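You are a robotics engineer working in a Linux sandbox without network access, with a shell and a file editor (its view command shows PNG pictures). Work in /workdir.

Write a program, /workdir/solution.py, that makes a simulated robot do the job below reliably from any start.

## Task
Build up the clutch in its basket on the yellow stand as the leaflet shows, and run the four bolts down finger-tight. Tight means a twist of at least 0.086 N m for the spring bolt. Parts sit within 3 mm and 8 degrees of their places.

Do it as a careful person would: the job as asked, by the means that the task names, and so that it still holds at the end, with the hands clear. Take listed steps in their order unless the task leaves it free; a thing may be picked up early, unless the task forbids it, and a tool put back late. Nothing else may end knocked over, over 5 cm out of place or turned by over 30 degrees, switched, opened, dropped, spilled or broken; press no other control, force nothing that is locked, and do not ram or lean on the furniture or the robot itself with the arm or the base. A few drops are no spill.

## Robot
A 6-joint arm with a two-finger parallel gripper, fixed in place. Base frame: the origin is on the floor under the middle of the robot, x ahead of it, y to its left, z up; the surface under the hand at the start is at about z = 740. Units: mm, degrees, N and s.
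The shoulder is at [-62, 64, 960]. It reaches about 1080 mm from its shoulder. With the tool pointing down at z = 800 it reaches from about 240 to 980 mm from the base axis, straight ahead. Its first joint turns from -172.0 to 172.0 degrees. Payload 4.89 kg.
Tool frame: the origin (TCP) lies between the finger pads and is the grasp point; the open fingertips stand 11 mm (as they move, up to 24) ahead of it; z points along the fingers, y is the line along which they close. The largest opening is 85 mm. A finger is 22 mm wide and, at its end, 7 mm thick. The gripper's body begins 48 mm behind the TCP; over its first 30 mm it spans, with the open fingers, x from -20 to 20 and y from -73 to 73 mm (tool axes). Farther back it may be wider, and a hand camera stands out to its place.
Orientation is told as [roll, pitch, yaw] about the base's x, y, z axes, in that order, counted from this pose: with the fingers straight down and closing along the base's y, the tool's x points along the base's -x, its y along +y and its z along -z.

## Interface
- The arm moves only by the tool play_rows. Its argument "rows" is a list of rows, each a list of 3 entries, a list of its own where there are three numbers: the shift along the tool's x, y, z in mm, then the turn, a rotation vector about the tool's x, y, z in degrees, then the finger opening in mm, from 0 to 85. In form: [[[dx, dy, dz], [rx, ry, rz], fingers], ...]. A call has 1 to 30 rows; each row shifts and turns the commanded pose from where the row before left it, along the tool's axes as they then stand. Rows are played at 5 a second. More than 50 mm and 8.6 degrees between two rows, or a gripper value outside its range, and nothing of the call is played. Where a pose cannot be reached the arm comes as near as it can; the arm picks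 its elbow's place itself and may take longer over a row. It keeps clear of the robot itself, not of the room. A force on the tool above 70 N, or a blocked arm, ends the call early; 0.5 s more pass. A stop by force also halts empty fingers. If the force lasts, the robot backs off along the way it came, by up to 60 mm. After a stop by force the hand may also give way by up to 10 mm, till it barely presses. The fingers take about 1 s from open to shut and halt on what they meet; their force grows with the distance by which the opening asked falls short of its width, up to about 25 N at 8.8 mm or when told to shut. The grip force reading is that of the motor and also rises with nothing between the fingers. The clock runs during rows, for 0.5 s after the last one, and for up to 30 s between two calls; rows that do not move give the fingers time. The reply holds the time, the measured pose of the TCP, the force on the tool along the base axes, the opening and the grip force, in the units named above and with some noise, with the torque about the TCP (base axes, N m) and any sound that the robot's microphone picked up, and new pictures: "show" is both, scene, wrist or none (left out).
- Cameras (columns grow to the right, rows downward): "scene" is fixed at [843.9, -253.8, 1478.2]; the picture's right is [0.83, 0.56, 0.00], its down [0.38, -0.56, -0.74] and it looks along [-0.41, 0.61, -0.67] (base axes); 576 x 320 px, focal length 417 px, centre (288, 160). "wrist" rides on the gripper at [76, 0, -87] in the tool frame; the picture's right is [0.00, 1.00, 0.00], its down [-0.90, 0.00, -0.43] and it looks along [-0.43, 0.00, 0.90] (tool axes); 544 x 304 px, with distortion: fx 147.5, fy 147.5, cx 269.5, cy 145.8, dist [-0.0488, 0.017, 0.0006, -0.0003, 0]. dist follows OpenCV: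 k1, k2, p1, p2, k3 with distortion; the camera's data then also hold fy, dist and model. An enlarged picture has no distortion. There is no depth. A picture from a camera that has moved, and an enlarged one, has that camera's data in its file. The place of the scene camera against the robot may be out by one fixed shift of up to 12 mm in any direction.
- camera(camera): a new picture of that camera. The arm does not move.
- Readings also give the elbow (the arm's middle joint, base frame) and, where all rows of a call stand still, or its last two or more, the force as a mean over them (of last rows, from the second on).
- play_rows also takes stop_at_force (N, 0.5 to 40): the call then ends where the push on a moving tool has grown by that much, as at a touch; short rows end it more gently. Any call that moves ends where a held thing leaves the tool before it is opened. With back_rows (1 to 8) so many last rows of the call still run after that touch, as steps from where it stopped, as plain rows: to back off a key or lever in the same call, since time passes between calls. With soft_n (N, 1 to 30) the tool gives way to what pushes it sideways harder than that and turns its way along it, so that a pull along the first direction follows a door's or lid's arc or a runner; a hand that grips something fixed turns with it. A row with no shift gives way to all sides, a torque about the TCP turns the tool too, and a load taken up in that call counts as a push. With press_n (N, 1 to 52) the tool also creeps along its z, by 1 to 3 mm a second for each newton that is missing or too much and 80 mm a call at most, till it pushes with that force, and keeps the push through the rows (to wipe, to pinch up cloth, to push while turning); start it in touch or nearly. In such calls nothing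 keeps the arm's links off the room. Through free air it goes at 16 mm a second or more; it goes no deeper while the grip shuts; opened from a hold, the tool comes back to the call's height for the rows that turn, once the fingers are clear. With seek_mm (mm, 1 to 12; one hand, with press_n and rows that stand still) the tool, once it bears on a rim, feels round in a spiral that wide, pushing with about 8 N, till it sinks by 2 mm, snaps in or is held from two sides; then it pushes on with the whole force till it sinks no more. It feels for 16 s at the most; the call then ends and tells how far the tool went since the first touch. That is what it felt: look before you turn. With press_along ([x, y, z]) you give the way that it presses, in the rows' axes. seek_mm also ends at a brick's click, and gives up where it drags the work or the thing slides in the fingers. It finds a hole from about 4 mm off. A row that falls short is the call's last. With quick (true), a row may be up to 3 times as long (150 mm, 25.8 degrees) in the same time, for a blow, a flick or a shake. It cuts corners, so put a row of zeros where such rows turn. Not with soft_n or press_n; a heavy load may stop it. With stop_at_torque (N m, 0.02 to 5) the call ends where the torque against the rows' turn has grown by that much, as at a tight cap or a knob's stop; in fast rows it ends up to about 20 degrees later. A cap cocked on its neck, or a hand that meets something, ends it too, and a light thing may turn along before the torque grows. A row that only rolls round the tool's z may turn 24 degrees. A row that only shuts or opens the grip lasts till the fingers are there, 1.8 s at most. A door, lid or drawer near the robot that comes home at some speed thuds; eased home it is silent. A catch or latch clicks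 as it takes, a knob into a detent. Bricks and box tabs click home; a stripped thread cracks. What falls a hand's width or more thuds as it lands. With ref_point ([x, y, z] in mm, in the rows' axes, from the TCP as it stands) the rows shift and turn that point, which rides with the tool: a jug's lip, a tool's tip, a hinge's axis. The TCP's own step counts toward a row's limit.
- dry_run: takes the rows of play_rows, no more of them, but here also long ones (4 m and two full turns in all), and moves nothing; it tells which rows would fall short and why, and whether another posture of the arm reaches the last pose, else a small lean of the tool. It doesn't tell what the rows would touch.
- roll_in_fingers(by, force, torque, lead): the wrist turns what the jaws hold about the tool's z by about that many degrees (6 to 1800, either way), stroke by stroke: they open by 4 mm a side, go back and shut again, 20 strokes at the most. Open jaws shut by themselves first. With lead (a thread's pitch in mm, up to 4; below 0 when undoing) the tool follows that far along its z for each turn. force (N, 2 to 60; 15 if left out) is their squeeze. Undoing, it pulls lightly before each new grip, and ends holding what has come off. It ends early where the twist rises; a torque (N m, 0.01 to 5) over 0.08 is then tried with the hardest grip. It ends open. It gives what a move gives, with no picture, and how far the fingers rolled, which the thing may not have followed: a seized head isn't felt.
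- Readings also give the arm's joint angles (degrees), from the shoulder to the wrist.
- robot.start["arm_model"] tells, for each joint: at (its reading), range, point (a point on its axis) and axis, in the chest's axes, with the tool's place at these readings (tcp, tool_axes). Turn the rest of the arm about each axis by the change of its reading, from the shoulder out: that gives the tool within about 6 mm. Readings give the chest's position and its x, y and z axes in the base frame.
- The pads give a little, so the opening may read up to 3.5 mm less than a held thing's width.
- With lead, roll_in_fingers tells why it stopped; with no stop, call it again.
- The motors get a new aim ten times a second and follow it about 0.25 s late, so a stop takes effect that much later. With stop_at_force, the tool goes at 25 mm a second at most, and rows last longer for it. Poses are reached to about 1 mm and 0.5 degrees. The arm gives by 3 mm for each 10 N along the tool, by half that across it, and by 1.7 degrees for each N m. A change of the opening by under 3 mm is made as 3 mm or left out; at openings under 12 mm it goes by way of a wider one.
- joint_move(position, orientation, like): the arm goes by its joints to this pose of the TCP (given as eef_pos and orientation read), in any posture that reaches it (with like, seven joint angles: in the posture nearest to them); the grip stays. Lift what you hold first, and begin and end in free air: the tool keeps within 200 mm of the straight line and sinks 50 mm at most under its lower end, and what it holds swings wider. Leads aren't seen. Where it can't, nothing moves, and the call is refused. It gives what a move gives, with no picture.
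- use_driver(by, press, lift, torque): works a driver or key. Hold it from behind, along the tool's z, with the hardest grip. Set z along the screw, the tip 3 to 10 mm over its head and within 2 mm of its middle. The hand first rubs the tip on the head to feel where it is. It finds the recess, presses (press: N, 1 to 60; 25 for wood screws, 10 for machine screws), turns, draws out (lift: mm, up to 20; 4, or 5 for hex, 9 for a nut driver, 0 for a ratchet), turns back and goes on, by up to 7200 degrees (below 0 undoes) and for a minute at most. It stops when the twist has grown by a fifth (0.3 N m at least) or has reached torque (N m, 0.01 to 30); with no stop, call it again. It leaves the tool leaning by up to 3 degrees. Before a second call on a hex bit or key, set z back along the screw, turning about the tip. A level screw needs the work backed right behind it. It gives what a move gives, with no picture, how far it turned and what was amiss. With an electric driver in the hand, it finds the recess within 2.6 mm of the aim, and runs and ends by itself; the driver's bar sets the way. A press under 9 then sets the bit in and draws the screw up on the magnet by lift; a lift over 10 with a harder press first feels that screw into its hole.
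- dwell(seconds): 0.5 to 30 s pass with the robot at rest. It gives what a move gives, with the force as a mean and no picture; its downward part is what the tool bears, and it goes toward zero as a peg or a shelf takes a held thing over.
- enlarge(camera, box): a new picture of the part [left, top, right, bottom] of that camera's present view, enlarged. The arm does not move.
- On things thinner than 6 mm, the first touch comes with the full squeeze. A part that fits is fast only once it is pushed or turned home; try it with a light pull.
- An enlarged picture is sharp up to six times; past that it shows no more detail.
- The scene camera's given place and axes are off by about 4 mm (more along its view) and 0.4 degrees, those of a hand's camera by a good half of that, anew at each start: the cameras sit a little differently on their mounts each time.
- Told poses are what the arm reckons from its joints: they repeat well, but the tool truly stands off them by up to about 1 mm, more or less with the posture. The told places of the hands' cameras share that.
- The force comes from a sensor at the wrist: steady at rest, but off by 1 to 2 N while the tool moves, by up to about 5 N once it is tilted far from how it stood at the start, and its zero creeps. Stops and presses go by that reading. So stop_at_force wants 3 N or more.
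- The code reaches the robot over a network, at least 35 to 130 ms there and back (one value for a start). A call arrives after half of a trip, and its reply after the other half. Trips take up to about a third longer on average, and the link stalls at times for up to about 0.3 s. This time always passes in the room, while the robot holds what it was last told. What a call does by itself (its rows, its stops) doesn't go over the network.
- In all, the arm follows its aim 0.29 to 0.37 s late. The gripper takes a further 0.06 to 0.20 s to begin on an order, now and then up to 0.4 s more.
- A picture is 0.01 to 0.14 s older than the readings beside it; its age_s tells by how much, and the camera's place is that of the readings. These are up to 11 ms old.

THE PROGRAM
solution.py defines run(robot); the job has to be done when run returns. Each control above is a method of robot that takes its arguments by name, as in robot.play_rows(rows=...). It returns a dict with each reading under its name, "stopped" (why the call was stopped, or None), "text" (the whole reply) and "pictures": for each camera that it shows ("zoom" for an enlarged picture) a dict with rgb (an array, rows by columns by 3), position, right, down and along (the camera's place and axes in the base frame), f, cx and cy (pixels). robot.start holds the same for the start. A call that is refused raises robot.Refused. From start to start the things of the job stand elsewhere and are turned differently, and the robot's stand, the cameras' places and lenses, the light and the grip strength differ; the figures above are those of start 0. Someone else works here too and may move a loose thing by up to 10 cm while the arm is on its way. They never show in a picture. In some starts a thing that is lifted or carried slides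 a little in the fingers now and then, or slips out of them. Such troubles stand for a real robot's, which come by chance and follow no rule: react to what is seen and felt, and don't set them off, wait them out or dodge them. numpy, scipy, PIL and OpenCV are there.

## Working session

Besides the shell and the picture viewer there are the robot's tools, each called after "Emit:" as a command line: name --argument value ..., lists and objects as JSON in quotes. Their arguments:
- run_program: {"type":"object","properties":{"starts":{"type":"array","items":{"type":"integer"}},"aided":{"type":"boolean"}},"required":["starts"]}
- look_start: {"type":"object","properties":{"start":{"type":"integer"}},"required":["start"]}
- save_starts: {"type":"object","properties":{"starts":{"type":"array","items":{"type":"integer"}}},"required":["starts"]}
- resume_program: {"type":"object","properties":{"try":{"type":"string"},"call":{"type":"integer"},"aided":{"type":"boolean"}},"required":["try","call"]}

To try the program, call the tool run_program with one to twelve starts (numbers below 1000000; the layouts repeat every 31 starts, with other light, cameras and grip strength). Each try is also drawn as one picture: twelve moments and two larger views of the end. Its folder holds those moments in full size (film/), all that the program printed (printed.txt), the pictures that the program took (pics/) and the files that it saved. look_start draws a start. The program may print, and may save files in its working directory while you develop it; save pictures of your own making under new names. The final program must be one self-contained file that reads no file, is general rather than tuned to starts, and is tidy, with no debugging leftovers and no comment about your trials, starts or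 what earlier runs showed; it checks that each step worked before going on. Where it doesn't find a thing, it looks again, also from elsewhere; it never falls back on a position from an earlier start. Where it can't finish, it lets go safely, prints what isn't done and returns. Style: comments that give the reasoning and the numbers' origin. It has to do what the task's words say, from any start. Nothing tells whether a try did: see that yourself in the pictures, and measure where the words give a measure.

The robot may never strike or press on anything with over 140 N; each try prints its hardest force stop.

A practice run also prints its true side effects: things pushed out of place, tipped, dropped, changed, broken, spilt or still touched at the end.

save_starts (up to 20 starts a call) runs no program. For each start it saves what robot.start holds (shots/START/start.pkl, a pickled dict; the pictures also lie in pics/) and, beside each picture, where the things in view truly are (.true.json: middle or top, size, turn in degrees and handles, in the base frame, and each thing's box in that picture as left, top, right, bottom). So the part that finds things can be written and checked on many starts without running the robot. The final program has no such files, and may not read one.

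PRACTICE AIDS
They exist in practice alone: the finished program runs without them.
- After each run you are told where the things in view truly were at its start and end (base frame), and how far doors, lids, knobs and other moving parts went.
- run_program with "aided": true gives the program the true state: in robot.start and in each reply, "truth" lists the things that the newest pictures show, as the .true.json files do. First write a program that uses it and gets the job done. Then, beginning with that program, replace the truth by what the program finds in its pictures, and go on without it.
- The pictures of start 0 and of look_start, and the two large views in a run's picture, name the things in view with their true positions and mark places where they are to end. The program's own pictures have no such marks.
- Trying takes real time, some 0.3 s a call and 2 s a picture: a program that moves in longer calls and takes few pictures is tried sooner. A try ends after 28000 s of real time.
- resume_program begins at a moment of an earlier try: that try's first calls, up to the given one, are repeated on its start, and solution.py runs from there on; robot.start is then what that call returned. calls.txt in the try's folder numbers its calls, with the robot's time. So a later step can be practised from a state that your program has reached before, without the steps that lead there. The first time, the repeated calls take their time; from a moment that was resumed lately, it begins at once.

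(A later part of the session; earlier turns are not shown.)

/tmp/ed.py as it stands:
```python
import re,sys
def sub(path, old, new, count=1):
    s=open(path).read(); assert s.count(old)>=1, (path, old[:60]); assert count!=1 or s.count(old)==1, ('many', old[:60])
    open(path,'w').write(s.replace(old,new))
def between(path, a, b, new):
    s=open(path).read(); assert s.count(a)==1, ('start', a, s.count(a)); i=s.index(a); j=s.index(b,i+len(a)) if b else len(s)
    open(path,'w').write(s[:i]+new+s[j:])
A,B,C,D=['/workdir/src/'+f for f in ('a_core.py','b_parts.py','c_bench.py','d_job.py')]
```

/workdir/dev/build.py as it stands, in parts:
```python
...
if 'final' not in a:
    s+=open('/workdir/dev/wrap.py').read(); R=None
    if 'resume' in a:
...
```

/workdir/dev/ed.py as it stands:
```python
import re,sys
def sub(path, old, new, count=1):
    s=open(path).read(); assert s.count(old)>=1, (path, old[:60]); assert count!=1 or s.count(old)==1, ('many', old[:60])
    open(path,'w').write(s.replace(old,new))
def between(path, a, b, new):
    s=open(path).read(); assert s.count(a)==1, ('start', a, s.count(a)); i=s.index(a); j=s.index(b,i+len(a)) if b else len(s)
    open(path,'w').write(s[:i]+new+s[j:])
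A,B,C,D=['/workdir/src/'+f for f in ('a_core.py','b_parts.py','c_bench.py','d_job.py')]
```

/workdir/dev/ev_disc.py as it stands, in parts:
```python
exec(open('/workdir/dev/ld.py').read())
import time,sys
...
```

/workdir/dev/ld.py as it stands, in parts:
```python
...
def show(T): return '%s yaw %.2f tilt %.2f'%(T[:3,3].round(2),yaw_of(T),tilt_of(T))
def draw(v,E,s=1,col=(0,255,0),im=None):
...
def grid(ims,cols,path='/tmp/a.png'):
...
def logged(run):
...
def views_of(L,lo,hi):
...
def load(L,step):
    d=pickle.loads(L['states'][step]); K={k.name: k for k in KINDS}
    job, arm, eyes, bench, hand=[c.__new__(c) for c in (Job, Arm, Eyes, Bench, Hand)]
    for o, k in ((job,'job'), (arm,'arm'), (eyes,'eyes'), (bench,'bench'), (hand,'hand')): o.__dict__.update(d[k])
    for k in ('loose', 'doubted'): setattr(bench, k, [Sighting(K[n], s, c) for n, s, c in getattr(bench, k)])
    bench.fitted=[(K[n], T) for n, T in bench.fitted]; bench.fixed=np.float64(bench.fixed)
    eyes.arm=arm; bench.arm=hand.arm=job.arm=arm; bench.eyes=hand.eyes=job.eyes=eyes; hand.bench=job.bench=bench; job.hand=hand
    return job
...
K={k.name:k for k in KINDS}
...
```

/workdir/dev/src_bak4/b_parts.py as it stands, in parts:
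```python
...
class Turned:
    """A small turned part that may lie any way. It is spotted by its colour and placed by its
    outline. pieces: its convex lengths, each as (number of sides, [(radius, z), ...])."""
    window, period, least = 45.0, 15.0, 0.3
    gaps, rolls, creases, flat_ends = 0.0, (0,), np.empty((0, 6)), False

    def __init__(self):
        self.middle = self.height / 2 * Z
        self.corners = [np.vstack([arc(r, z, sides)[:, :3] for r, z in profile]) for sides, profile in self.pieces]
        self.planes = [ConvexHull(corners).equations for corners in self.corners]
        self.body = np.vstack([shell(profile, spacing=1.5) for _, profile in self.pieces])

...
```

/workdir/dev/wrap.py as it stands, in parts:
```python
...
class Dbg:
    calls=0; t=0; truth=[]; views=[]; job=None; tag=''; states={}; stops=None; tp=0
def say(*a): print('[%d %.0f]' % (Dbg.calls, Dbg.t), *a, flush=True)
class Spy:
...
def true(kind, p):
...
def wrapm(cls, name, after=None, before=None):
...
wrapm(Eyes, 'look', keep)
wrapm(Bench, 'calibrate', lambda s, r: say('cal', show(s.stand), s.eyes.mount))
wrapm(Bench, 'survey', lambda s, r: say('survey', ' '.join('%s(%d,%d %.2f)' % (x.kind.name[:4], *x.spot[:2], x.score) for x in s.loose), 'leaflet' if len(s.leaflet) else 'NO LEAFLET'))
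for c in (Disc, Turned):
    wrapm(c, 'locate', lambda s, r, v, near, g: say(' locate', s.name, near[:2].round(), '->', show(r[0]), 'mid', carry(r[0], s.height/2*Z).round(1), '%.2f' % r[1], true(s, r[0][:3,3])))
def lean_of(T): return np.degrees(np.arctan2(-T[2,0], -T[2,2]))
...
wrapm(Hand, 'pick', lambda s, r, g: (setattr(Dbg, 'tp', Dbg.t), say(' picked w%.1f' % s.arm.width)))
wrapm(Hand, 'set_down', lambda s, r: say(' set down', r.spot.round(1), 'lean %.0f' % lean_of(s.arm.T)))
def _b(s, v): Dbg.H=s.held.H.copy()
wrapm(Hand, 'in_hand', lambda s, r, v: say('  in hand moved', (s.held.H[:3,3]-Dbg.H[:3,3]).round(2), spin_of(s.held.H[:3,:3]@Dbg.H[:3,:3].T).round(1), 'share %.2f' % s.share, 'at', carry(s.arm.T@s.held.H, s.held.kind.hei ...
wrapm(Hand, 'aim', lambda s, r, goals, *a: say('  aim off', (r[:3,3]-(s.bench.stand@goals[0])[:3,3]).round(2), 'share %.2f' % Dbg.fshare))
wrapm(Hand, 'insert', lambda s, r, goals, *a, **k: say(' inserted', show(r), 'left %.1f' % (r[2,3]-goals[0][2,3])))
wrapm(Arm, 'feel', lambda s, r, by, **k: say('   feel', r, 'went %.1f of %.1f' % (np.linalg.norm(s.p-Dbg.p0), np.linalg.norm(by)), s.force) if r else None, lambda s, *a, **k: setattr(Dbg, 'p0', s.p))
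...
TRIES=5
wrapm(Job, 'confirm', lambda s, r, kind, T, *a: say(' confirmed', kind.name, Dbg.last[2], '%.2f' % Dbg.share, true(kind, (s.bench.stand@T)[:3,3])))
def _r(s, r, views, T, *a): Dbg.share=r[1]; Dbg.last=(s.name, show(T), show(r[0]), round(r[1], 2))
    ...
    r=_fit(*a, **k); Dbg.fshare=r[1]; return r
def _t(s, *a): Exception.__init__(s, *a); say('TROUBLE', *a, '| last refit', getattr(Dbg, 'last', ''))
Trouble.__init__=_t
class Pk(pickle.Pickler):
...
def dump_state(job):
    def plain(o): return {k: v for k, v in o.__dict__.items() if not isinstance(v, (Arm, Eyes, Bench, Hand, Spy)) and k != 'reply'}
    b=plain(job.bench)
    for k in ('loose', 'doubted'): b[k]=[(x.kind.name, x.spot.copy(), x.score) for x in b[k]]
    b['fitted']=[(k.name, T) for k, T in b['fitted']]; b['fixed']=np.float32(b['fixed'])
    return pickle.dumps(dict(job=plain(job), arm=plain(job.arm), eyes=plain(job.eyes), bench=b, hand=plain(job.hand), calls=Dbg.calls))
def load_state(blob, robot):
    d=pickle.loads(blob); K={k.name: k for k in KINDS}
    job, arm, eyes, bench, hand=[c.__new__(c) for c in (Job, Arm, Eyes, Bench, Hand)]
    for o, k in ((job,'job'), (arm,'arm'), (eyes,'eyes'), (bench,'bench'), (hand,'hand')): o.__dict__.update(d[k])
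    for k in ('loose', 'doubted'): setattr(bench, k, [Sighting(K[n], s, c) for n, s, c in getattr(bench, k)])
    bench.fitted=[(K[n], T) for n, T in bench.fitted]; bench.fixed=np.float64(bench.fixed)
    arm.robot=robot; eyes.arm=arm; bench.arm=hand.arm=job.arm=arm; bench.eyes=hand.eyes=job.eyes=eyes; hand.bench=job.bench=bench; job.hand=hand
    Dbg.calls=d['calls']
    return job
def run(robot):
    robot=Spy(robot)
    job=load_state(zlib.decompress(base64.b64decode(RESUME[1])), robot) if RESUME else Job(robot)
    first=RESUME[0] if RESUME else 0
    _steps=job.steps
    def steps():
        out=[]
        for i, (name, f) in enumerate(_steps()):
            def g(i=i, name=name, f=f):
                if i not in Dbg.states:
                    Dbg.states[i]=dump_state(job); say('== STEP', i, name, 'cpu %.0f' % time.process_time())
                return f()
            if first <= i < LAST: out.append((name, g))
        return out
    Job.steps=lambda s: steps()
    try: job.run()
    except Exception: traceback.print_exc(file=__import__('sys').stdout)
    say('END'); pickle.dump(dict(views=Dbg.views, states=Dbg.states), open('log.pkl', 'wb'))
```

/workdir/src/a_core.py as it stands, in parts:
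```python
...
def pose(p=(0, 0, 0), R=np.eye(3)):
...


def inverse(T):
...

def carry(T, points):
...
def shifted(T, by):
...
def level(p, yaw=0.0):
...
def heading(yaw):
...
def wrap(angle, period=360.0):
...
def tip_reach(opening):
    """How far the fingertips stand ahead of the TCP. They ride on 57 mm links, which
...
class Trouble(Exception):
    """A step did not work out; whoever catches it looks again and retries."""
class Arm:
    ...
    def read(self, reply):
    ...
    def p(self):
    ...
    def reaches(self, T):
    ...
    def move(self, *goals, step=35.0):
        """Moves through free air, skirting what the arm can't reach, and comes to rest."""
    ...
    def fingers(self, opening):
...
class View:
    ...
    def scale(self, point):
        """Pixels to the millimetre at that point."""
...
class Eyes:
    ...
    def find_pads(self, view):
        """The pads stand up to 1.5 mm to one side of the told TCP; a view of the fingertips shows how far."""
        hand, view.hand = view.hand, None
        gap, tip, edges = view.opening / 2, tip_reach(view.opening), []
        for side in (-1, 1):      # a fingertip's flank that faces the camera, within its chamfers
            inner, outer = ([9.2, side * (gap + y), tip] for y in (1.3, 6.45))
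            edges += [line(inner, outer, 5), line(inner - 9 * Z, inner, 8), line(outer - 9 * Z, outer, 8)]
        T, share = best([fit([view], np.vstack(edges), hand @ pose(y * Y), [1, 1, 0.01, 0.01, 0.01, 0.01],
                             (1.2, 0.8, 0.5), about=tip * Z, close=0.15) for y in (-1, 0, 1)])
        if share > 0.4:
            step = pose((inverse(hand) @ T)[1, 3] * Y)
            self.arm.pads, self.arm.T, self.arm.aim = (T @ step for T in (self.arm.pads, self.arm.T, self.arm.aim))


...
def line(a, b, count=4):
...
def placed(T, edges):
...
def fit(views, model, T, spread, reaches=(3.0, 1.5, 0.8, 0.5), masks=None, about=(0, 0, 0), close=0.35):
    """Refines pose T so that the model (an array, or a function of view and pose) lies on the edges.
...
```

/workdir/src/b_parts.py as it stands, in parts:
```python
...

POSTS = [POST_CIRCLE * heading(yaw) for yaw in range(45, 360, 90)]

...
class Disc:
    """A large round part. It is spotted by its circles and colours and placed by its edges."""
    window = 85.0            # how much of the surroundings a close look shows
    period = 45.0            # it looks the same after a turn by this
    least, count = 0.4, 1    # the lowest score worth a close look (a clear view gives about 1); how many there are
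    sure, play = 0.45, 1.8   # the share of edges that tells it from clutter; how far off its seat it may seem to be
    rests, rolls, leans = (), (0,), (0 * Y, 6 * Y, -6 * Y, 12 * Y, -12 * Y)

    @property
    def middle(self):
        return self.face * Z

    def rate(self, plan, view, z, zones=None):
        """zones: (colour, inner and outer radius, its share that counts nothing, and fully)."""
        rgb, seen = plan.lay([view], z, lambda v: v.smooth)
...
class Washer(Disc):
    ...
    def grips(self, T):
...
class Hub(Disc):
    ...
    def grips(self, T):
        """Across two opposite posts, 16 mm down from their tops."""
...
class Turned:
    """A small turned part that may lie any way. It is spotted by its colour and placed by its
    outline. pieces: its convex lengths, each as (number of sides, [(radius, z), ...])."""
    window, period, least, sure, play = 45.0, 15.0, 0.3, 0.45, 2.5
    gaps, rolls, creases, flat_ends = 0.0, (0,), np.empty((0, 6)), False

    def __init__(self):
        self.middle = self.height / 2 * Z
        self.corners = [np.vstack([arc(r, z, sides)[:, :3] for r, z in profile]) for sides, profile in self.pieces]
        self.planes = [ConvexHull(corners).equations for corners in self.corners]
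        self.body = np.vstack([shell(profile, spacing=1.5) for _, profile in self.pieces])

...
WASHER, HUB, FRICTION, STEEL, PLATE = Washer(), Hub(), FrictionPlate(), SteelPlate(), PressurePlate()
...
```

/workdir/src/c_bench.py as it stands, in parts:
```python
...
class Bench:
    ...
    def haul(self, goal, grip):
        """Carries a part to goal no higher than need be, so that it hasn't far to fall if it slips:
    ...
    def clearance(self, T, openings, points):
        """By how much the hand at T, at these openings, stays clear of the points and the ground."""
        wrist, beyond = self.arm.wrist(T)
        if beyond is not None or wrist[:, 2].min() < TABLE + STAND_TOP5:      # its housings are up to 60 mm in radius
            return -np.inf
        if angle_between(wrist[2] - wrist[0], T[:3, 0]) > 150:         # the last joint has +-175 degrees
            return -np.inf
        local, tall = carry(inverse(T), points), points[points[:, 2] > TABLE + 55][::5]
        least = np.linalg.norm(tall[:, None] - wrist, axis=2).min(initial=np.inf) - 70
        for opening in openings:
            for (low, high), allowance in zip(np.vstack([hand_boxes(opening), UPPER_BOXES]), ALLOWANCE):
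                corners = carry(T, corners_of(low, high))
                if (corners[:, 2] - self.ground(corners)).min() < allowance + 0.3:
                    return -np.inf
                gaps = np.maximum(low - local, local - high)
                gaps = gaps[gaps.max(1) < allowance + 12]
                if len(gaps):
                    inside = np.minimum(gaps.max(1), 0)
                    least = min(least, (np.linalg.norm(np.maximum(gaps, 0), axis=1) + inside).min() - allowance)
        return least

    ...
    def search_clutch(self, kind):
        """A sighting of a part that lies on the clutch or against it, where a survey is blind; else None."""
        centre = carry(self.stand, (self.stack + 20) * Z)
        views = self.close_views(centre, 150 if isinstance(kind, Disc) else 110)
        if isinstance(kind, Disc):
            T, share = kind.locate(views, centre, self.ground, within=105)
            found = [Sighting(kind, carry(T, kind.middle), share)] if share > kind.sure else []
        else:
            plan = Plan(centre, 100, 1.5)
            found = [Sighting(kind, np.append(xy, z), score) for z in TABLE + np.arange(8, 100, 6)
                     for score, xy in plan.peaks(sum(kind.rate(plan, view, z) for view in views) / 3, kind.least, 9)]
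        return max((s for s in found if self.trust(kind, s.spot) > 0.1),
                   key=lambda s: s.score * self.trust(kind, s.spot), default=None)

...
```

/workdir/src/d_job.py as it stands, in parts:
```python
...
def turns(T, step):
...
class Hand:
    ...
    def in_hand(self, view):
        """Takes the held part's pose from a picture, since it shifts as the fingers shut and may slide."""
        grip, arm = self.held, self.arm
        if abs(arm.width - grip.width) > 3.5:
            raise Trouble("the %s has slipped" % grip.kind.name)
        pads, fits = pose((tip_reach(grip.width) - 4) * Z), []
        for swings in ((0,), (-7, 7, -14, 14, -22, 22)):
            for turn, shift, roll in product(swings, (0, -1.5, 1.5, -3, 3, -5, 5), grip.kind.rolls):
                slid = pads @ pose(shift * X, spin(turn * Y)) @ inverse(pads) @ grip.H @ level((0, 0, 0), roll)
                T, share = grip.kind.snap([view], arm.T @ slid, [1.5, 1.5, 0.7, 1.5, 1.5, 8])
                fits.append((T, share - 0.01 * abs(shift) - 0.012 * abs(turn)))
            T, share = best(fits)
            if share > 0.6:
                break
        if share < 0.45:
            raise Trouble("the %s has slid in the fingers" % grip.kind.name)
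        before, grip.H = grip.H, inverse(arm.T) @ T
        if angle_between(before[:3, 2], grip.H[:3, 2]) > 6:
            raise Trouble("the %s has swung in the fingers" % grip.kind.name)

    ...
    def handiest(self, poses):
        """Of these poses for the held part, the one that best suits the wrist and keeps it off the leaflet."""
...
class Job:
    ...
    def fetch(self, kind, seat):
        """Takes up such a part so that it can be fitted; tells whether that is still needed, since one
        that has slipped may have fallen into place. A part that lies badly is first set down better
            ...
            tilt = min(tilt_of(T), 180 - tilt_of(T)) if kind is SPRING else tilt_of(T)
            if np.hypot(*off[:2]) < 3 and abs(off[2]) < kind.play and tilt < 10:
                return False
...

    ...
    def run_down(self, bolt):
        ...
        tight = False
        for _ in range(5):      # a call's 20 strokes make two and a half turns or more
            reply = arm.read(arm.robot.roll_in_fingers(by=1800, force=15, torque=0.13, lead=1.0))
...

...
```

```bash
cd /workdir; export OMP_NUM_THREADS=1; cat > /tmp/e4.py <<'E'
exec(open('/workdir/dev/ed.py').read())
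sub(D,"# a call's 20 strokes make two and a half turns or more","# a call ends after a minute, with two and a half turns done")
W='/workdir/dev/wrap.py'
sub(W,"def say(*a): print('[%d %.0f]' % (Dbg.calls, Dbg.t), *a, flush=True)","LOG=open('log.txt','w')\ndef say(*a): print('[%d %.0f]' % (Dbg.calls, Dbg.t), *a, flush=True, file=LOG)")
sub(W,"say('cal', show(s.stand), s.eyes.mount)","say('cal', show(s.stand), s.eyes.mount, 'pads %.2f' % s.arm.pads[1,3])")
sub(W,"lambda s, r, v, near, g: say(' locate'","lambda s, r, v, near, g, **k: say(' locate' if not k else ' widelocate'")
sub(W,"say(' set down', r.spot.round(1),","say(' set down', s.bench.loose[-1].spot.round(1),")
sub(W,"'share %.2f' % s.share,","'share %.2f' % Dbg.bshare,")
sub(W,"lambda s, r, goals, *a, **k: say(' inserted', show(r), 'left %.1f' % (r[2,3]-goals[0][2,3])))","lambda s, r, goals, *a, **k: say(' inserted', 'left %.1f' % ((inverse(s.bench.stand)@s.arm.T@s.held.H)[2,3]-goals[0][2,3])))")
sub(W,"TRIES=5\n","""TRIES=7
_best=best
def best(f):
    r=_best(f); Dbg.bshare=r[1]; Dbg.bT=r[0]; return r
wrapm(Bench, 'search_clutch', lambda s, r, kind: say(' searched clutch', kind.name, r and (r.spot.round(), round(r.score, 2)), true(kind, s.stand[:3,3])))
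wrapm(Hand, 'steer', lambda s, r, T, seat: say(' steered from', show(T), 'to', show(seat), 'hand', s.arm.p.round(1)))
""")
between(W,"wrapm(Job, 'confirm'","def _r(","wrapm(Job, 'seen_on', lambda s, r, kind, T, *a, **k: say(' confirmed', kind.name, show(Dbg.bT), '%.2f' % Dbg.bshare, 'off', (r-T)[:3,3].round(1), true(kind, (s.bench.stand@T)[:3,3])))\n")
sub(W,"'| last refit', getattr(Dbg, 'last', ''))","'| last best', hasattr(Dbg, 'bT') and (show(Dbg.bT), round(Dbg.bshare, 2)))")
sub(W,"b['fitted']=[(k.name, T) for k, T in b['fitted']]; b['fixed']=np.float32(b['fixed'])","b['fitted']=[(k.name, T) for k, T in b['fitted']]; b['fixed']=np.float32(b['fixed'])\n    h=plain(job.hand); h['homes']={k.name: T for k, T in h['homes'].items()}")
sub(W,"hand=plain(job.hand), calls","hand=h, calls")
sub(W,"    Dbg.calls=d['calls']\n","    Dbg.calls=d['calls']; hand.homes={K[n]: T for n, T in hand.homes.items()}\n")
sub(W,"Dbg.states[i]=dump_state(job);","Dbg.step=i; Dbg.states[i]=dump_state(job);")
sub(W,"    robot=Spy(robot)\n","    robot=Spy(robot); Dbg.seed=int(abs(robot.start['eef_pos'][0])*10)\n")
sub(W,"traceback.print_exc(file=__import__('sys').stdout)","traceback.print_exc(file=__import__('sys').stdout); traceback.print_exc(file=LOG)")
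L='/workdir/dev/ld.py'
sub(L,"    eyes.arm=arm; bench.arm","    hand.homes={K[n]: T for n, T in getattr(hand,'homes',{}).items()}; arm.pads=getattr(arm,'pads',np.eye(4))\n    eyes.arm=arm; bench.arm")
E
python3 /tmp/e4.py && python3 dev/build.py && cat > /tmp/t.py <<'E'
exec(open('dev/ld.py').read())
import time
L=logged('017_start4'); job=load(L,2); b=job.bench; arm=job.arm; hand=job.hand
arm.move=lambda *g,**k: [print(show(T)) for T in g]
for kind in (WASHER,FRICTION):
    s=[s for s in b.loose if s.kind is kind][0]; b.loose.remove(s)
    g=[g for g in kind.grips(level(s.spot)) if arm.reaches(g.tool)][30]; hand.held=g
    arm.T=arm.aim=shifted(g.tool,24*Z); t=time.time()
    b.haul(hand.handiest(turns(b.stand@pose(71*Z),90))@inverse(g.H),g); print(time.time()-t)
E
python3 /tmp/t.py | cut -c1-60 | awk 'NR%2==1'
```

```text
105992Traceback (most recent call last):
  File "/tmp/t.py", line 9, in <module>
    b.haul(hand.handiest(turns(b.stand@pose(71*Z),90))@inverse(g.H),g); print(time.time()-t)
           ~~~~~~~~~~~~~^^^^^^^^^^^^^^^^^^^^^^^^^^^^^^
  File "<string>", line 1598, in handiest
  File "<string>", line 1597, in merit
  File "<string>", line 1117, in clearance
NameError: name 'STAND_TOP5' is not defined. Did you mean: 'STAND_TOP'?
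```

```bash
cd /workdir; export OMP_NUM_THREADS=1; sed -i 's/TABLE + STAND_TOP5/TABLE + 125/' src/c_bench.py; grep -n "STAND_TOP" src/c_bench.py | cut -c1-120; python3 dev/build.py; python3 /tmp/t.py | cut -c1-60 | awk 'NR%3==1'; python3 -m pyflakes solution.py 2>&1 | head
```

```text
122:        for T, half, top in [(board, BOARD_HALF, BOARD_TOP) for board in self.boards] + [(self.stand, 75, STAND_TOP)
161:        yellow, seen = plan.lay([view], TABLE + STAND_TOP, lambda v: v.hue["gold"])
182:            score, stand = best_square(plan, *plan.lay([view], TABLE + STAND_TOP, lambda v: v.hue["gold"]),
388:        for hue, points in (("gold", corners_of([-77, -77, 0], [77, 77, STAND_TOP + 1])),
389:                            ("dark", shell([(71, STAND_TOP), (71, GEAR_TOP), (60, RIM)], spacing=6))):
105985
[314.41 419.17 811.61] yaw 60.00 tilt 180.00
[335.42 409.49 811.61] yaw 66.21 tilt 180.00
[398.46 380.43 815.64] yaw 84.84 tilt 180.00
[461.49 351.37 822.5 ] yaw 103.48 tilt 180.00
[524.53 322.32 829.36] yaw 122.11 tilt 180.00
[581.26 296.17 833.93] yaw 138.88 tilt 180.00
[587.57 293.26 833.93] yaw 140.74 tilt 180.00
[418.75 475.31 814.19] yaw -0.00 tilt 174.00
[448.76 443.15 814.19] yaw 8.12 tilt 174.24
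[493.77 394.91 822.85] yaw 21.99 tilt 174.34
[538.79 346.67 831.77] yaw 35.37 tilt 174.14
[553.79 330.59 832.76] yaw 39.26 tilt 174.00
python3.13: No module named pyflakes
```

Emit:
run_program --starts '[10,13]' --aided true

```text
start 10: the program ran to its end; ended at 1916 s after 632 calls; force stops 0; side effects: none; picture: runs/018_start10/film.png
truly, at the start (base frame, mm): clutch basket middle [356.0, 536.0, 766.0], turned -5.0 degrees; thrust washer middle [78.0, 480.0, 758.0], turned 0.0 degrees; clutch hub middle [242.0, 345.0, 771.0], turned -157.0 degrees; friction plate middle [3.0, 404.0, 758.0], turned 0.0 degrees; steel plate middle [707.0, 415.0, 758.0], turned 0.0 degrees; friction plate middle [3.0, 554.0, 758.0], turned 0.0 degrees; steel plate middle [707.0, 565.0, 758.0], turned 0.0 degrees; friction plate middle [153.0, 555.0, 758.0], turned 0.0 degrees; pressure plate middle [557.0, 565.0, 760.0], turned 0.0 degrees; lifter pin middle [774.0, 491.0, 760.0], turned 161.0 degrees; clutch spring middle [570.0, 318.0, 748.0], turned 80.0 degrees; clutch spring middle [467.0, 468.0, 752.0], turned 84.0 degrees; clutch spring middle [473.0, 336.0, 752.0], turned -114.0 degrees; clutch spring middle [802.0, 436.0, 748.0], turned -91.0 degrees; spring bolt middle [605.0, 415.0, 764.0], turned 0.0 degrees; spring bolt middle [609.0, 480.0, 759.0], turned -170.0 degrees
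truly, at the end (base frame, mm): clutch basket middle [356.0, 536.0, 766.0], turned -5.0 degrees; friction plate middle [356.0, 535.0, 783.0], turned -4.0 degrees; friction plate middle [355.0, 535.0, 778.0], turned -4.0 degrees; pressure plate middle [356.0, 535.0, 796.0], turned 86.0 degrees; lifter pin middle [356.0, 535.0, 806.0], turned -152.0 degrees; clutch spring middle [336.0, 518.0, 805.0], turned -42.0 degrees; clutch spring middle [338.0, 555.0, 805.0], turned -139.0 degrees; clutch spring middle [373.0, 516.0, 805.0], turned -11.0 degrees; clutch spring middle [375.0, 552.0, 805.0], turned -5.0 degrees; spring bolt middle [336.0, 518.0, 816.0], turned -17.0 degrees; spring bolt middle [375.0, 552.0, 816.0], turned -79.0 degrees; spring bolt middle [373.0, 516.0, 816.0], turned 170.0 degrees; spring bolt middle [339.0, 555.0, 816.0], turned -28.0 degrees; leaflet middle [324.0, 799.0, 873.0], turned -2.0 degrees; parts board middle [632.0, 490.0, 752.0], turned 0.0 degrees; parts board middle [78.0, 480.0, 750.0], turned 0.0 degrees
Trying again: the part slipped out of the fingers.

start 13: the program ran to its end; ended at 1870 s after 599 calls; force stops 0; side effects: none; picture: runs/018_start13/film.png
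truly, at the start (base frame, mm): clutch basket middle [-10.0, 678.0, 766.0], turned 40.0 degrees; thrust washer middle [-129.0, 423.0, 758.0], turned 45.0 degrees; clutch hub middle [15.0, 446.0, 772.0], turned 42.0 degrees; friction plate middle [-129.0, 317.0, 758.0], turned 45.0 degrees; steel plate middle [354.0, 790.0, 758.0], turned 41.0 degrees; friction plate middle [-235.0, 423.0, 758.0], turned 45.0 degrees; steel plate middle [257.0, 904.0, 758.0], turned 41.0 degrees; friction plate middle [-129.0, 529.0, 758.0], turned 45.0 degrees; pressure plate middle [143.0, 806.0, 760.0], turned 41.0 degrees; lifter pin middle [306.0, 849.0, 760.0], turned -31.0 degrees; clutch spring middle [288.0, 672.0, 757.0], turned 147.0 degrees; clutch spring middle [150.0, 468.0, 752.0], turned 19.0 degrees; clutch spring middle [181.0, 710.0, 761.0], turned -33.0 degrees; clutch spring middle [308.0, 687.0, 761.0], turned 41.0 degrees; spring bolt middle [277.0, 724.0, 764.0], turned 41.0 degrees; spring bolt middle [222.0, 740.0, 759.0], turned 154.0 degrees
truly, at the end (base frame, mm): clutch basket middle [-10.0, 678.0, 766.0], turned 40.0 degrees; friction plate middle [-10.0, 678.0, 783.0], turned 41.0 degrees; friction plate middle [-10.0, 679.0, 778.0], turned 41.0 degrees; pressure plate middle [-10.0, 679.0, 796.0], turned 41.0 degrees; lifter pin middle [-11.0, 679.0, 806.0], turned -55.0 degrees; clutch spring middle [-9.0, 704.0, 805.0], turned 87.0 degrees; clutch spring middle [-35.0, 681.0, 805.0], turned 131.0 degrees; clutch spring middle [15.0, 677.0, 805.0], turned -113.0 degrees; clutch spring middle [-12.0, 653.0, 805.0], turned 42.0 degrees; spring bolt middle [-8.0, 705.0, 816.0], turned 55.0 degrees; spring bolt middle [-12.0, 653.0, 816.0],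 turned -92.0 degrees; spring bolt middle [-36.0, 681.0, 816.0], turned -146.0 degrees; spring bolt middle [16.0, 677.0, 816.0], turned -81.0 degrees; leaflet middle [-192.0, 835.0, 873.0], turned 46.0 degrees; parts board middle [248.0, 798.0, 752.0], turned 41.0 degrees; parts board middle [-129.0, 423.0, 750.0], turned 45.0 degrees
```

```bash
cd /workdir; grep -h "cal \|confirmed\|TROUBLE\|STOPPED\|searched\|in hand" runs/018_start10/log.txt | sed 's/TRUE.*//; s/confirmed \([a-z ]*\)\[.*\] y[^ ]* t/conf \1 t/; s/ at \[.*//' | cut -c1-130; cat > dev/faults.py <<'E'
# ---- fault injection (development only)
FAULTS=globals().get('FAULTS', {})
class F: done=set(); rng=None
def plan():
    if F.rng is None: F.rng=np.random.default_rng(Dbg.seed+SALT)
    i=Dbg.step
    if i in F.done or (i+Dbg.seed+SALT) % EVERY or i not in STEPS: return False
    F.done.add(i); return True
def drop(hand):
    arm=hand.arm; arm.fingers(arm.width+14); arm.fingers(0)
    raise Trouble('the part slipped out of the fingers (injected)')
_aim=Hand.aim
def aim(self, goals, height, mark, window):
    T=_aim(self, goals, height, mark, window)
    if not plan(): return T
    kind=self.held.kind; r=F.rng; mode=r.choice(['drop','drop','aside','yaw'] if isinstance(kind, Ring) else ['drop','aside','aside'])
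    say('FAULT', kind.name, mode)
    if mode=='yaw':
        e=r.choice([-1,1])*r.uniform(3,14); d=r.normal(0,0.8,3)*[1,1,0]; say('  by', round(e,1), d)
        return shifted(T, d)@level((0,0,0), e)
    if mode=='aside':
        d=heading(r.uniform(0,360))*r.uniform(8,55); say('  by', d)
        self.arm.move(shifted(self.arm.aim, d+6*Z))
    drop(self)
Hand.aim=aim
E
cat > /tmp/f.py <<'E'
SALT=0; EVERY=4; STEPS=range(2,20)
E
cat /tmp/f.py dev/faults.py > /tmp/fx.py; python3 dev/build.py extra=/tmp/fx.py
```

```text
[19 37] cal [355.9 535.9 740. ] y-4.5 t0.0 [-1.79 -1.92  1.52  0.01  0.22 -0.2 ] pads 1.32
[47 107]   in hand moved [ 0.87 -0.86  0.03] [-0.1 -0.8  0. ] share 0.86
[57 127]  conf thrust washer  t0.5 0.88 off [-0.6 -0.3  0.5] 
[72 156]   in hand moved [ 0.75 -0.81  0.11] [-0.1  0.4  0.1] share 0.79
[80 173]  conf hub  t0.1 0.81 off [ 0.2 -0.  -0.1] 
[94 199]   in hand moved [-0.38 -0.48  0.19] [-0.2  1.3 -1.1] share 0.69
[102 216]  conf friction plate  t0.2 0.69 off [-0.5  0.5  0.2] 
[118 249]   in hand moved [ 0.07 -0.32 -0.39] [-0.1  0.4  0.2] share 0.94
[128 269]  conf steel plate  t0.1 0.73 off [-0.9 -0.4  0.9] 
[144 301]   in hand moved [-0.4  -1.12 -0.11] [ 0.7 -0.  -0.3] share 0.86
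[152 318]  conf friction plate  t0.2 0.79 off [-0.2 -0.4  0.5] 
[166 348]   in hand moved [ 0.43 -0.34 -0.24] [-0.1  0.3 -0.4] share 0.94
[175 366]  conf steel plate  t0.1 0.90 off [-0.2  0.4  1.4] 
[190 396]   in hand moved [-0.27 -0.96  0.15] [-0.6  0.  -0.1] share 0.85
[198 414]  conf friction plate  t0.1 0.77 off [-0.1 -0.2  0.1] 
[214 446]   in hand moved [ 0.29 -0.85 -0.23] [-0.1  0.3  0.1] share 0.85
[222 464]  conf pressure plate  t0.2 0.82 off [ 0.6 -0.3  0.5] 
[269 556]   in hand moved [ 0.26 -0.61 -0.02] [ 0.1  0.  -0.4] share 1.00
[277 572]  conf spring  t0.2 1.00 off [-0.  -0.2  0.9] 
[311 641] STOPPED stopped in row 11: the held thing left the tool; the command [304.5, 522.3, 870.9] of 18 since pick 3.1
[311 641] TROUBLE the part slipped out of the fingers | last best ('[169.3 396.9 748.8] y150.0 t0.2', np.float64(1.0))
[320 654]  searched clutch spring (array([454., 475., 778.]), 0.51) 
[334 681]   in hand moved [-0.34 -0.87  0.26] [-0.5 -0.7  0.5] share 0.98
[343 707]  conf spring  t0.2 1.00 off [-1.3 -0.6  1.2] 
[369 759]   in hand moved [ 0.28 -0.66  0.14] [-0.2 -0.   0.8] share 0.65
[379 777]  conf spring  t0.2 1.00 off [ 0.2 -0.7  0.5] 
[393 805]   in hand moved [-0.85 -0.84  0.39] [-0.   0.1  1.2] share 0.88
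[403 826]  conf spring  t0.2 1.00 off [0.5 0.5 1.1] 
[437 900]   in hand moved [-1.08 -0.39 -0.38] [-0.4  0.6  1.1] share 0.82
[447 918]  conf bolt  t0.4 0.96 off [-0.1  0.2  0.3] 
[458 1099]  conf bolt  t1.0 0.93 off [-0.1  0.3 -0.3] 
[472 1127]   in hand moved [-0.28 -0.52 -0.12] [ -0.2  -0.8 -31.9] share 0.76
[482 1144]  conf bolt  t0.9 0.95 off [-0.5  0.3 -0.3] 
[495 1324]  conf bolt  t0.7 0.94 off [ 0.   0.4 -0.2] 
[529 1401]   in hand moved [-0.28 -0.2  -0.19] [-1.1  0.  -0.9] share 0.82
[539 1421]  conf bolt  t0.7 0.94 off [-0.1  0.8 -0.2] 
[550 1598]  conf bolt  t0.7 0.96 off [-0.1  0.7 -0.6] 
[583 1664]   in hand moved [-0.11 -0.52 -0.07] [0.2 0.  2.4] share 0.77
[593 1684]  conf bolt  t1.1 0.92 off [-0.7  0.6 -0.4] 
[606 1865]  conf bolt  t1.1 0.87 off [-0.4  0.4 -0.6] 
[622 1897]   in hand moved [ 0.69 -0.34  0.11] [-0.7  0.2 -5. ] share 0.84
[631 1914]  conf lifter pin  t0.2 1.00 off [0.1 0.5 0.4] 
107112
```

```bash
cd /workdir; for r in 018_start10/log.txt 017_start10/printed.txt 018_start13/log.txt 017_start13/printed.txt; do echo $r; grep -h " cal " runs/$r | cut -c1-120; grep -h "in hand" runs/$r | sed 's/.*moved \[ *//; s/\].*//' | awk '{printf "%s ", $2} END {print ""}'; done; grep -h "confirmed" runs/018_start13/log.txt | sed 's/TRUE.*//; s/confirmed \([a-z ]*\)\[.*\] y[^ ]* t/conf \1 t/; s/^\[[0-9 ]*\]//' | tr '\n' ';'
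```

```text
018_start10/log.txt
[19 37] cal [355.9 535.9 740. ] y-4.5 t0.0 [-1.79 -1.92  1.52  0.01  0.22 -0.2 ] pads 1.32
-0.86 -0.81 -0.48 -0.32 -1.12 -0.34 -0.96 -0.85 -0.61 -0.87 -0.66 -0.84 -0.39 -0.52 -0.2 -0.52 -0.34 
017_start10/printed.txt
[18 36] cal [355.8 535.9 739.9] y-4.7 t0.0 [-1.68 -2.04  1.58  0.02  0.31 -0.36]
0.32 
018_start13/log.txt
[19 38] cal [-10.  679.2 739.4] y40.3 t0.0 [ 1.82  0.8  -3.83  0.    0.06  0.1 ] pads 0.69
0.58 0.1 0.54 0.05 0.95 0.47 0.79 0.27 0.63 1.02 0.63 0.89 0.98 0.93 0.87 0.94 0.87 1.03 
017_start13/printed.txt
[18 37] cal [-10.  679.2 739.3] y40.4 t0.0 [ 1.77  0.76 -3.85  0.01  0.03  0.12]
1.18 1.46 0.47 1.57 1.56 
  conf thrust washer  t0.6 0.88 off [ 0.9 -0.7  0.1] ;  conf hub  t0.1 0.82 off [-0.4  0.5  0.2] ;  conf friction plate  t0.2 0.74 off [ 0.1 -0.3  0.9] ;  conf steel plate  t0.2 0.79 off [ 0.1 -0.6  1.4] ;  conf friction plate  t0.1 0.84 off [-0.2  0.8  0.5] ;  conf steel plate  t0.3 0.89 off [-0.6 -0.1  1.3] ;  conf friction plate  t0.1 0.88 off [-0.1  0.5  0.6] ;  conf pressure plate  t0.0 0.82 off [0.7 0.4 0.3] ;  conf spring  t0.0 1.00 off [-0.9 -0.2  1.4] ;  conf spring  t0.2 1.00 off [-0.2  0.5  1.3] ;  conf spring  t0.2 1.00 off [-1.1 -0.3  1. ] ;  conf spring  t0.1 1.00 off [1.1 0.5 1.1] ;  conf bolt  t0.8 0.95 off [ 0.8  0.4 -0.7] ;  conf bolt  t0.7 0.95 off [ 0.   0.2 -0. ] ;  conf bolt  t0.4 0.95 off [ 0.1 -0.3  0.4] ;  conf bolt  t0.4 0.93 off [0.3 0.  0.8] ;  conf bolt  t0.2 0.97 off [ 0.4 -0.9  0.1] ;  conf bolt  t0.5 0.96 off [ 0.4 -0.   0.3] ;  conf bolt  t0.3 0.96 off [ 0.4 -0.3  0.5] ;  conf bolt  t0.5 0.98 off [ 0.3  0.  -0.1] ;  conf lifter pin  t0.1 1.00 off [-0.1  0.2  0.5] ;
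```

```bash
cd /workdir; export OMP_NUM_THREADS=1; cat > /tmp/t.py <<'E'
exec(open('dev/ld.py').read())
ims=[]
for run,true in (('018_start10',0.7),('018_start13',1.57)):
    L=logged(run); v=views_of(L,19,19)[0]; hand=v.hand; v.hand=None
    gap,tip,edges=v.opening/2,tip_reach(v.opening),[]
    for side in (-1,1):
        inner,outer=([9.2,side*(gap+y),tip] for y in (1.3,6.45))
        edges+=[line(inner,outer,5),line(inner-9*Z,inner,8),line(outer-9*Z,outer,8)]
    E=np.vstack(edges); print(v.opening,v.rgb.shape, v.scale(carry(hand,tip*Z)))
    for y in np.arange(-2,2.6,.5):
        T,s=fit([v],E,hand@pose(y*Y),[1,1,.01,.01,.01,.01],(1.2,.8,.5),about=tip*Z,close=.15); print(y,(inverse(hand)@T)[:3,3].round(2),round(s,2))
    im=cv2.resize((255*(v.rgb[:,:,::-1]/255.)**.6).astype(np.uint8),None,fx=2,fy=2,interpolation=cv2.INTER_CUBIC)
    ims.append(draw(v,placed(hand@pose(true*Y),E),2,im=im))
grid(ims,2)
E
python3 /tmp/t.py
```

```text
16.9 (307, 544, 3) 4.913365902637853
-2.0 [-0.83 -1.21 -0.  ] 0.36
-1.5 [-0.83 -1.11 -0.  ] 0.31
-1.0 [-0.83 -1.02 -0.  ] 0.31
-0.5 [-0.84 -0.2  -0.  ] 0.38
0.0 [-0.83  0.12 -0.  ] 0.43
0.5 [-0.83  0.11 -0.  ] 0.48
1.0 [-0.82  1.32 -0.  ] 0.55
1.5 [-0.83  1.33 -0.  ] 0.55
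2.0 [-0.82  2.17 -0.  ] 0.5
2.5 [-0.82  2.24 -0.  ] 0.48
16.8 (307, 544, 3) 4.710331616087168
-2.0 [-0.45 -2.66 -0.  ] 0.38
-1.5 [-0.4  -1.36 -0.  ] 0.36
-1.0 [-0.39 -1.34 -0.  ] 0.36
-0.5 [-0.41  0.21 -0.  ] 0.36
0.0 [-0.42  0.69 -0.  ] 0.6
0.5 [-0.41  0.71 -0.  ] 0.6
1.0 [-0.4   0.71 -0.  ] 0.6
1.5 [-0.41  2.03 -0.  ] 0.52
2.0 [-0.42  2.04 -0.  ] 0.55
2.5 [-0.42  2.04 -0.  ] 0.52
```

View /tmp/a.png

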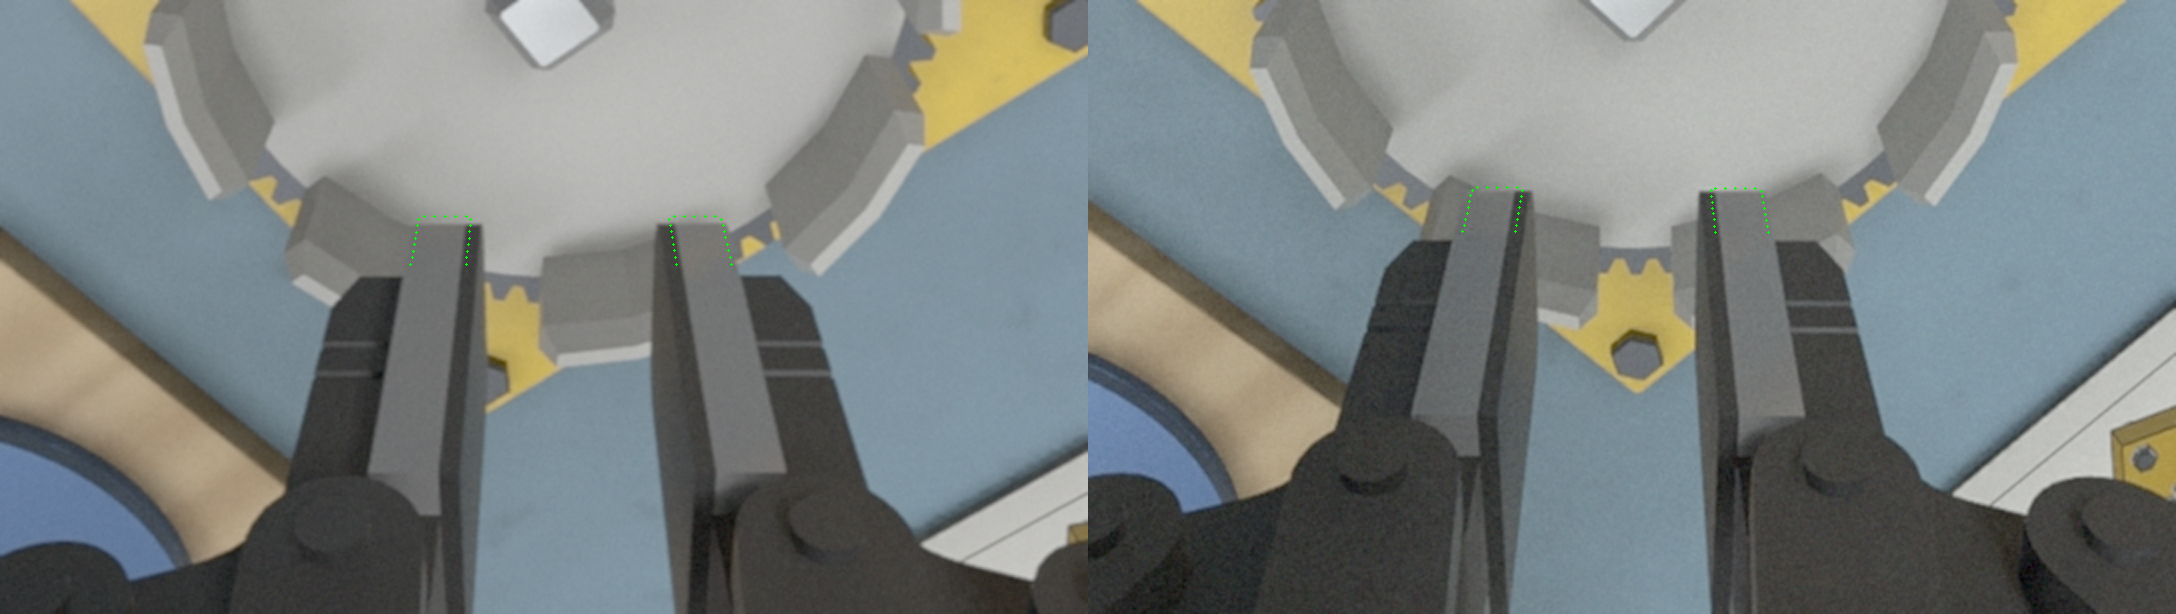

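```bash
cd /workdir; export OMP_NUM_THREADS=1; sed -i 's/for y in (1.3, 6.45))/for y in (1.95, 7.1))/' src/a_core.py
python3 - <<'E'
exec(open('/workdir/dev/ed.py').read())
sub(B,"    sure, play = 0.45, 1.8   # the share of edges that tells it from clutter; how far off its seat it may seem to be\n","")
sub(B,"window, period, least, sure, play = 45.0, 15.0, 0.3, 0.45, 2.5","window, period, least = 45.0, 15.0, 0.3")
sub(B,"POSTS = [","SURE = 0.45      # the share of a model's edges that tells a part from clutter, which reaches 0.3\nPLAY = 2.5       # how far off its seat a seated part may seem to be; one that has caught stands 6 mm high or more\n\nPOSTS = [")
sub(C,"kind.sure","SURE"); sub(D,"kind.sure","SURE"); sub(D,"kind.play","PLAY",3)
sub(D,'''        if share < 0.45:
            raise Trouble("the %s has slid''','''        if share < SURE:
            raise Trouble("the %s has slid''')
E
cat > /tmp/t.py <<'E'
exec(open('dev/ld.py').read())
class A_: pass
for run in ('018_start10','018_start13'):
    L=logged(run); v=views_of(L,19,19)[0]
    e=Eyes.__new__(Eyes); e.arm=A_(); e.arm.pads=e.arm.T=e.arm.aim=np.eye(4); e.find_pads(v); print(e.arm.pads[1,3])
E
python3 /tmp/t.py; python3 dev/build.py extra=/tmp/fx.py
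```

```text
0.703288540726291
1.3645542583313386
107161
```

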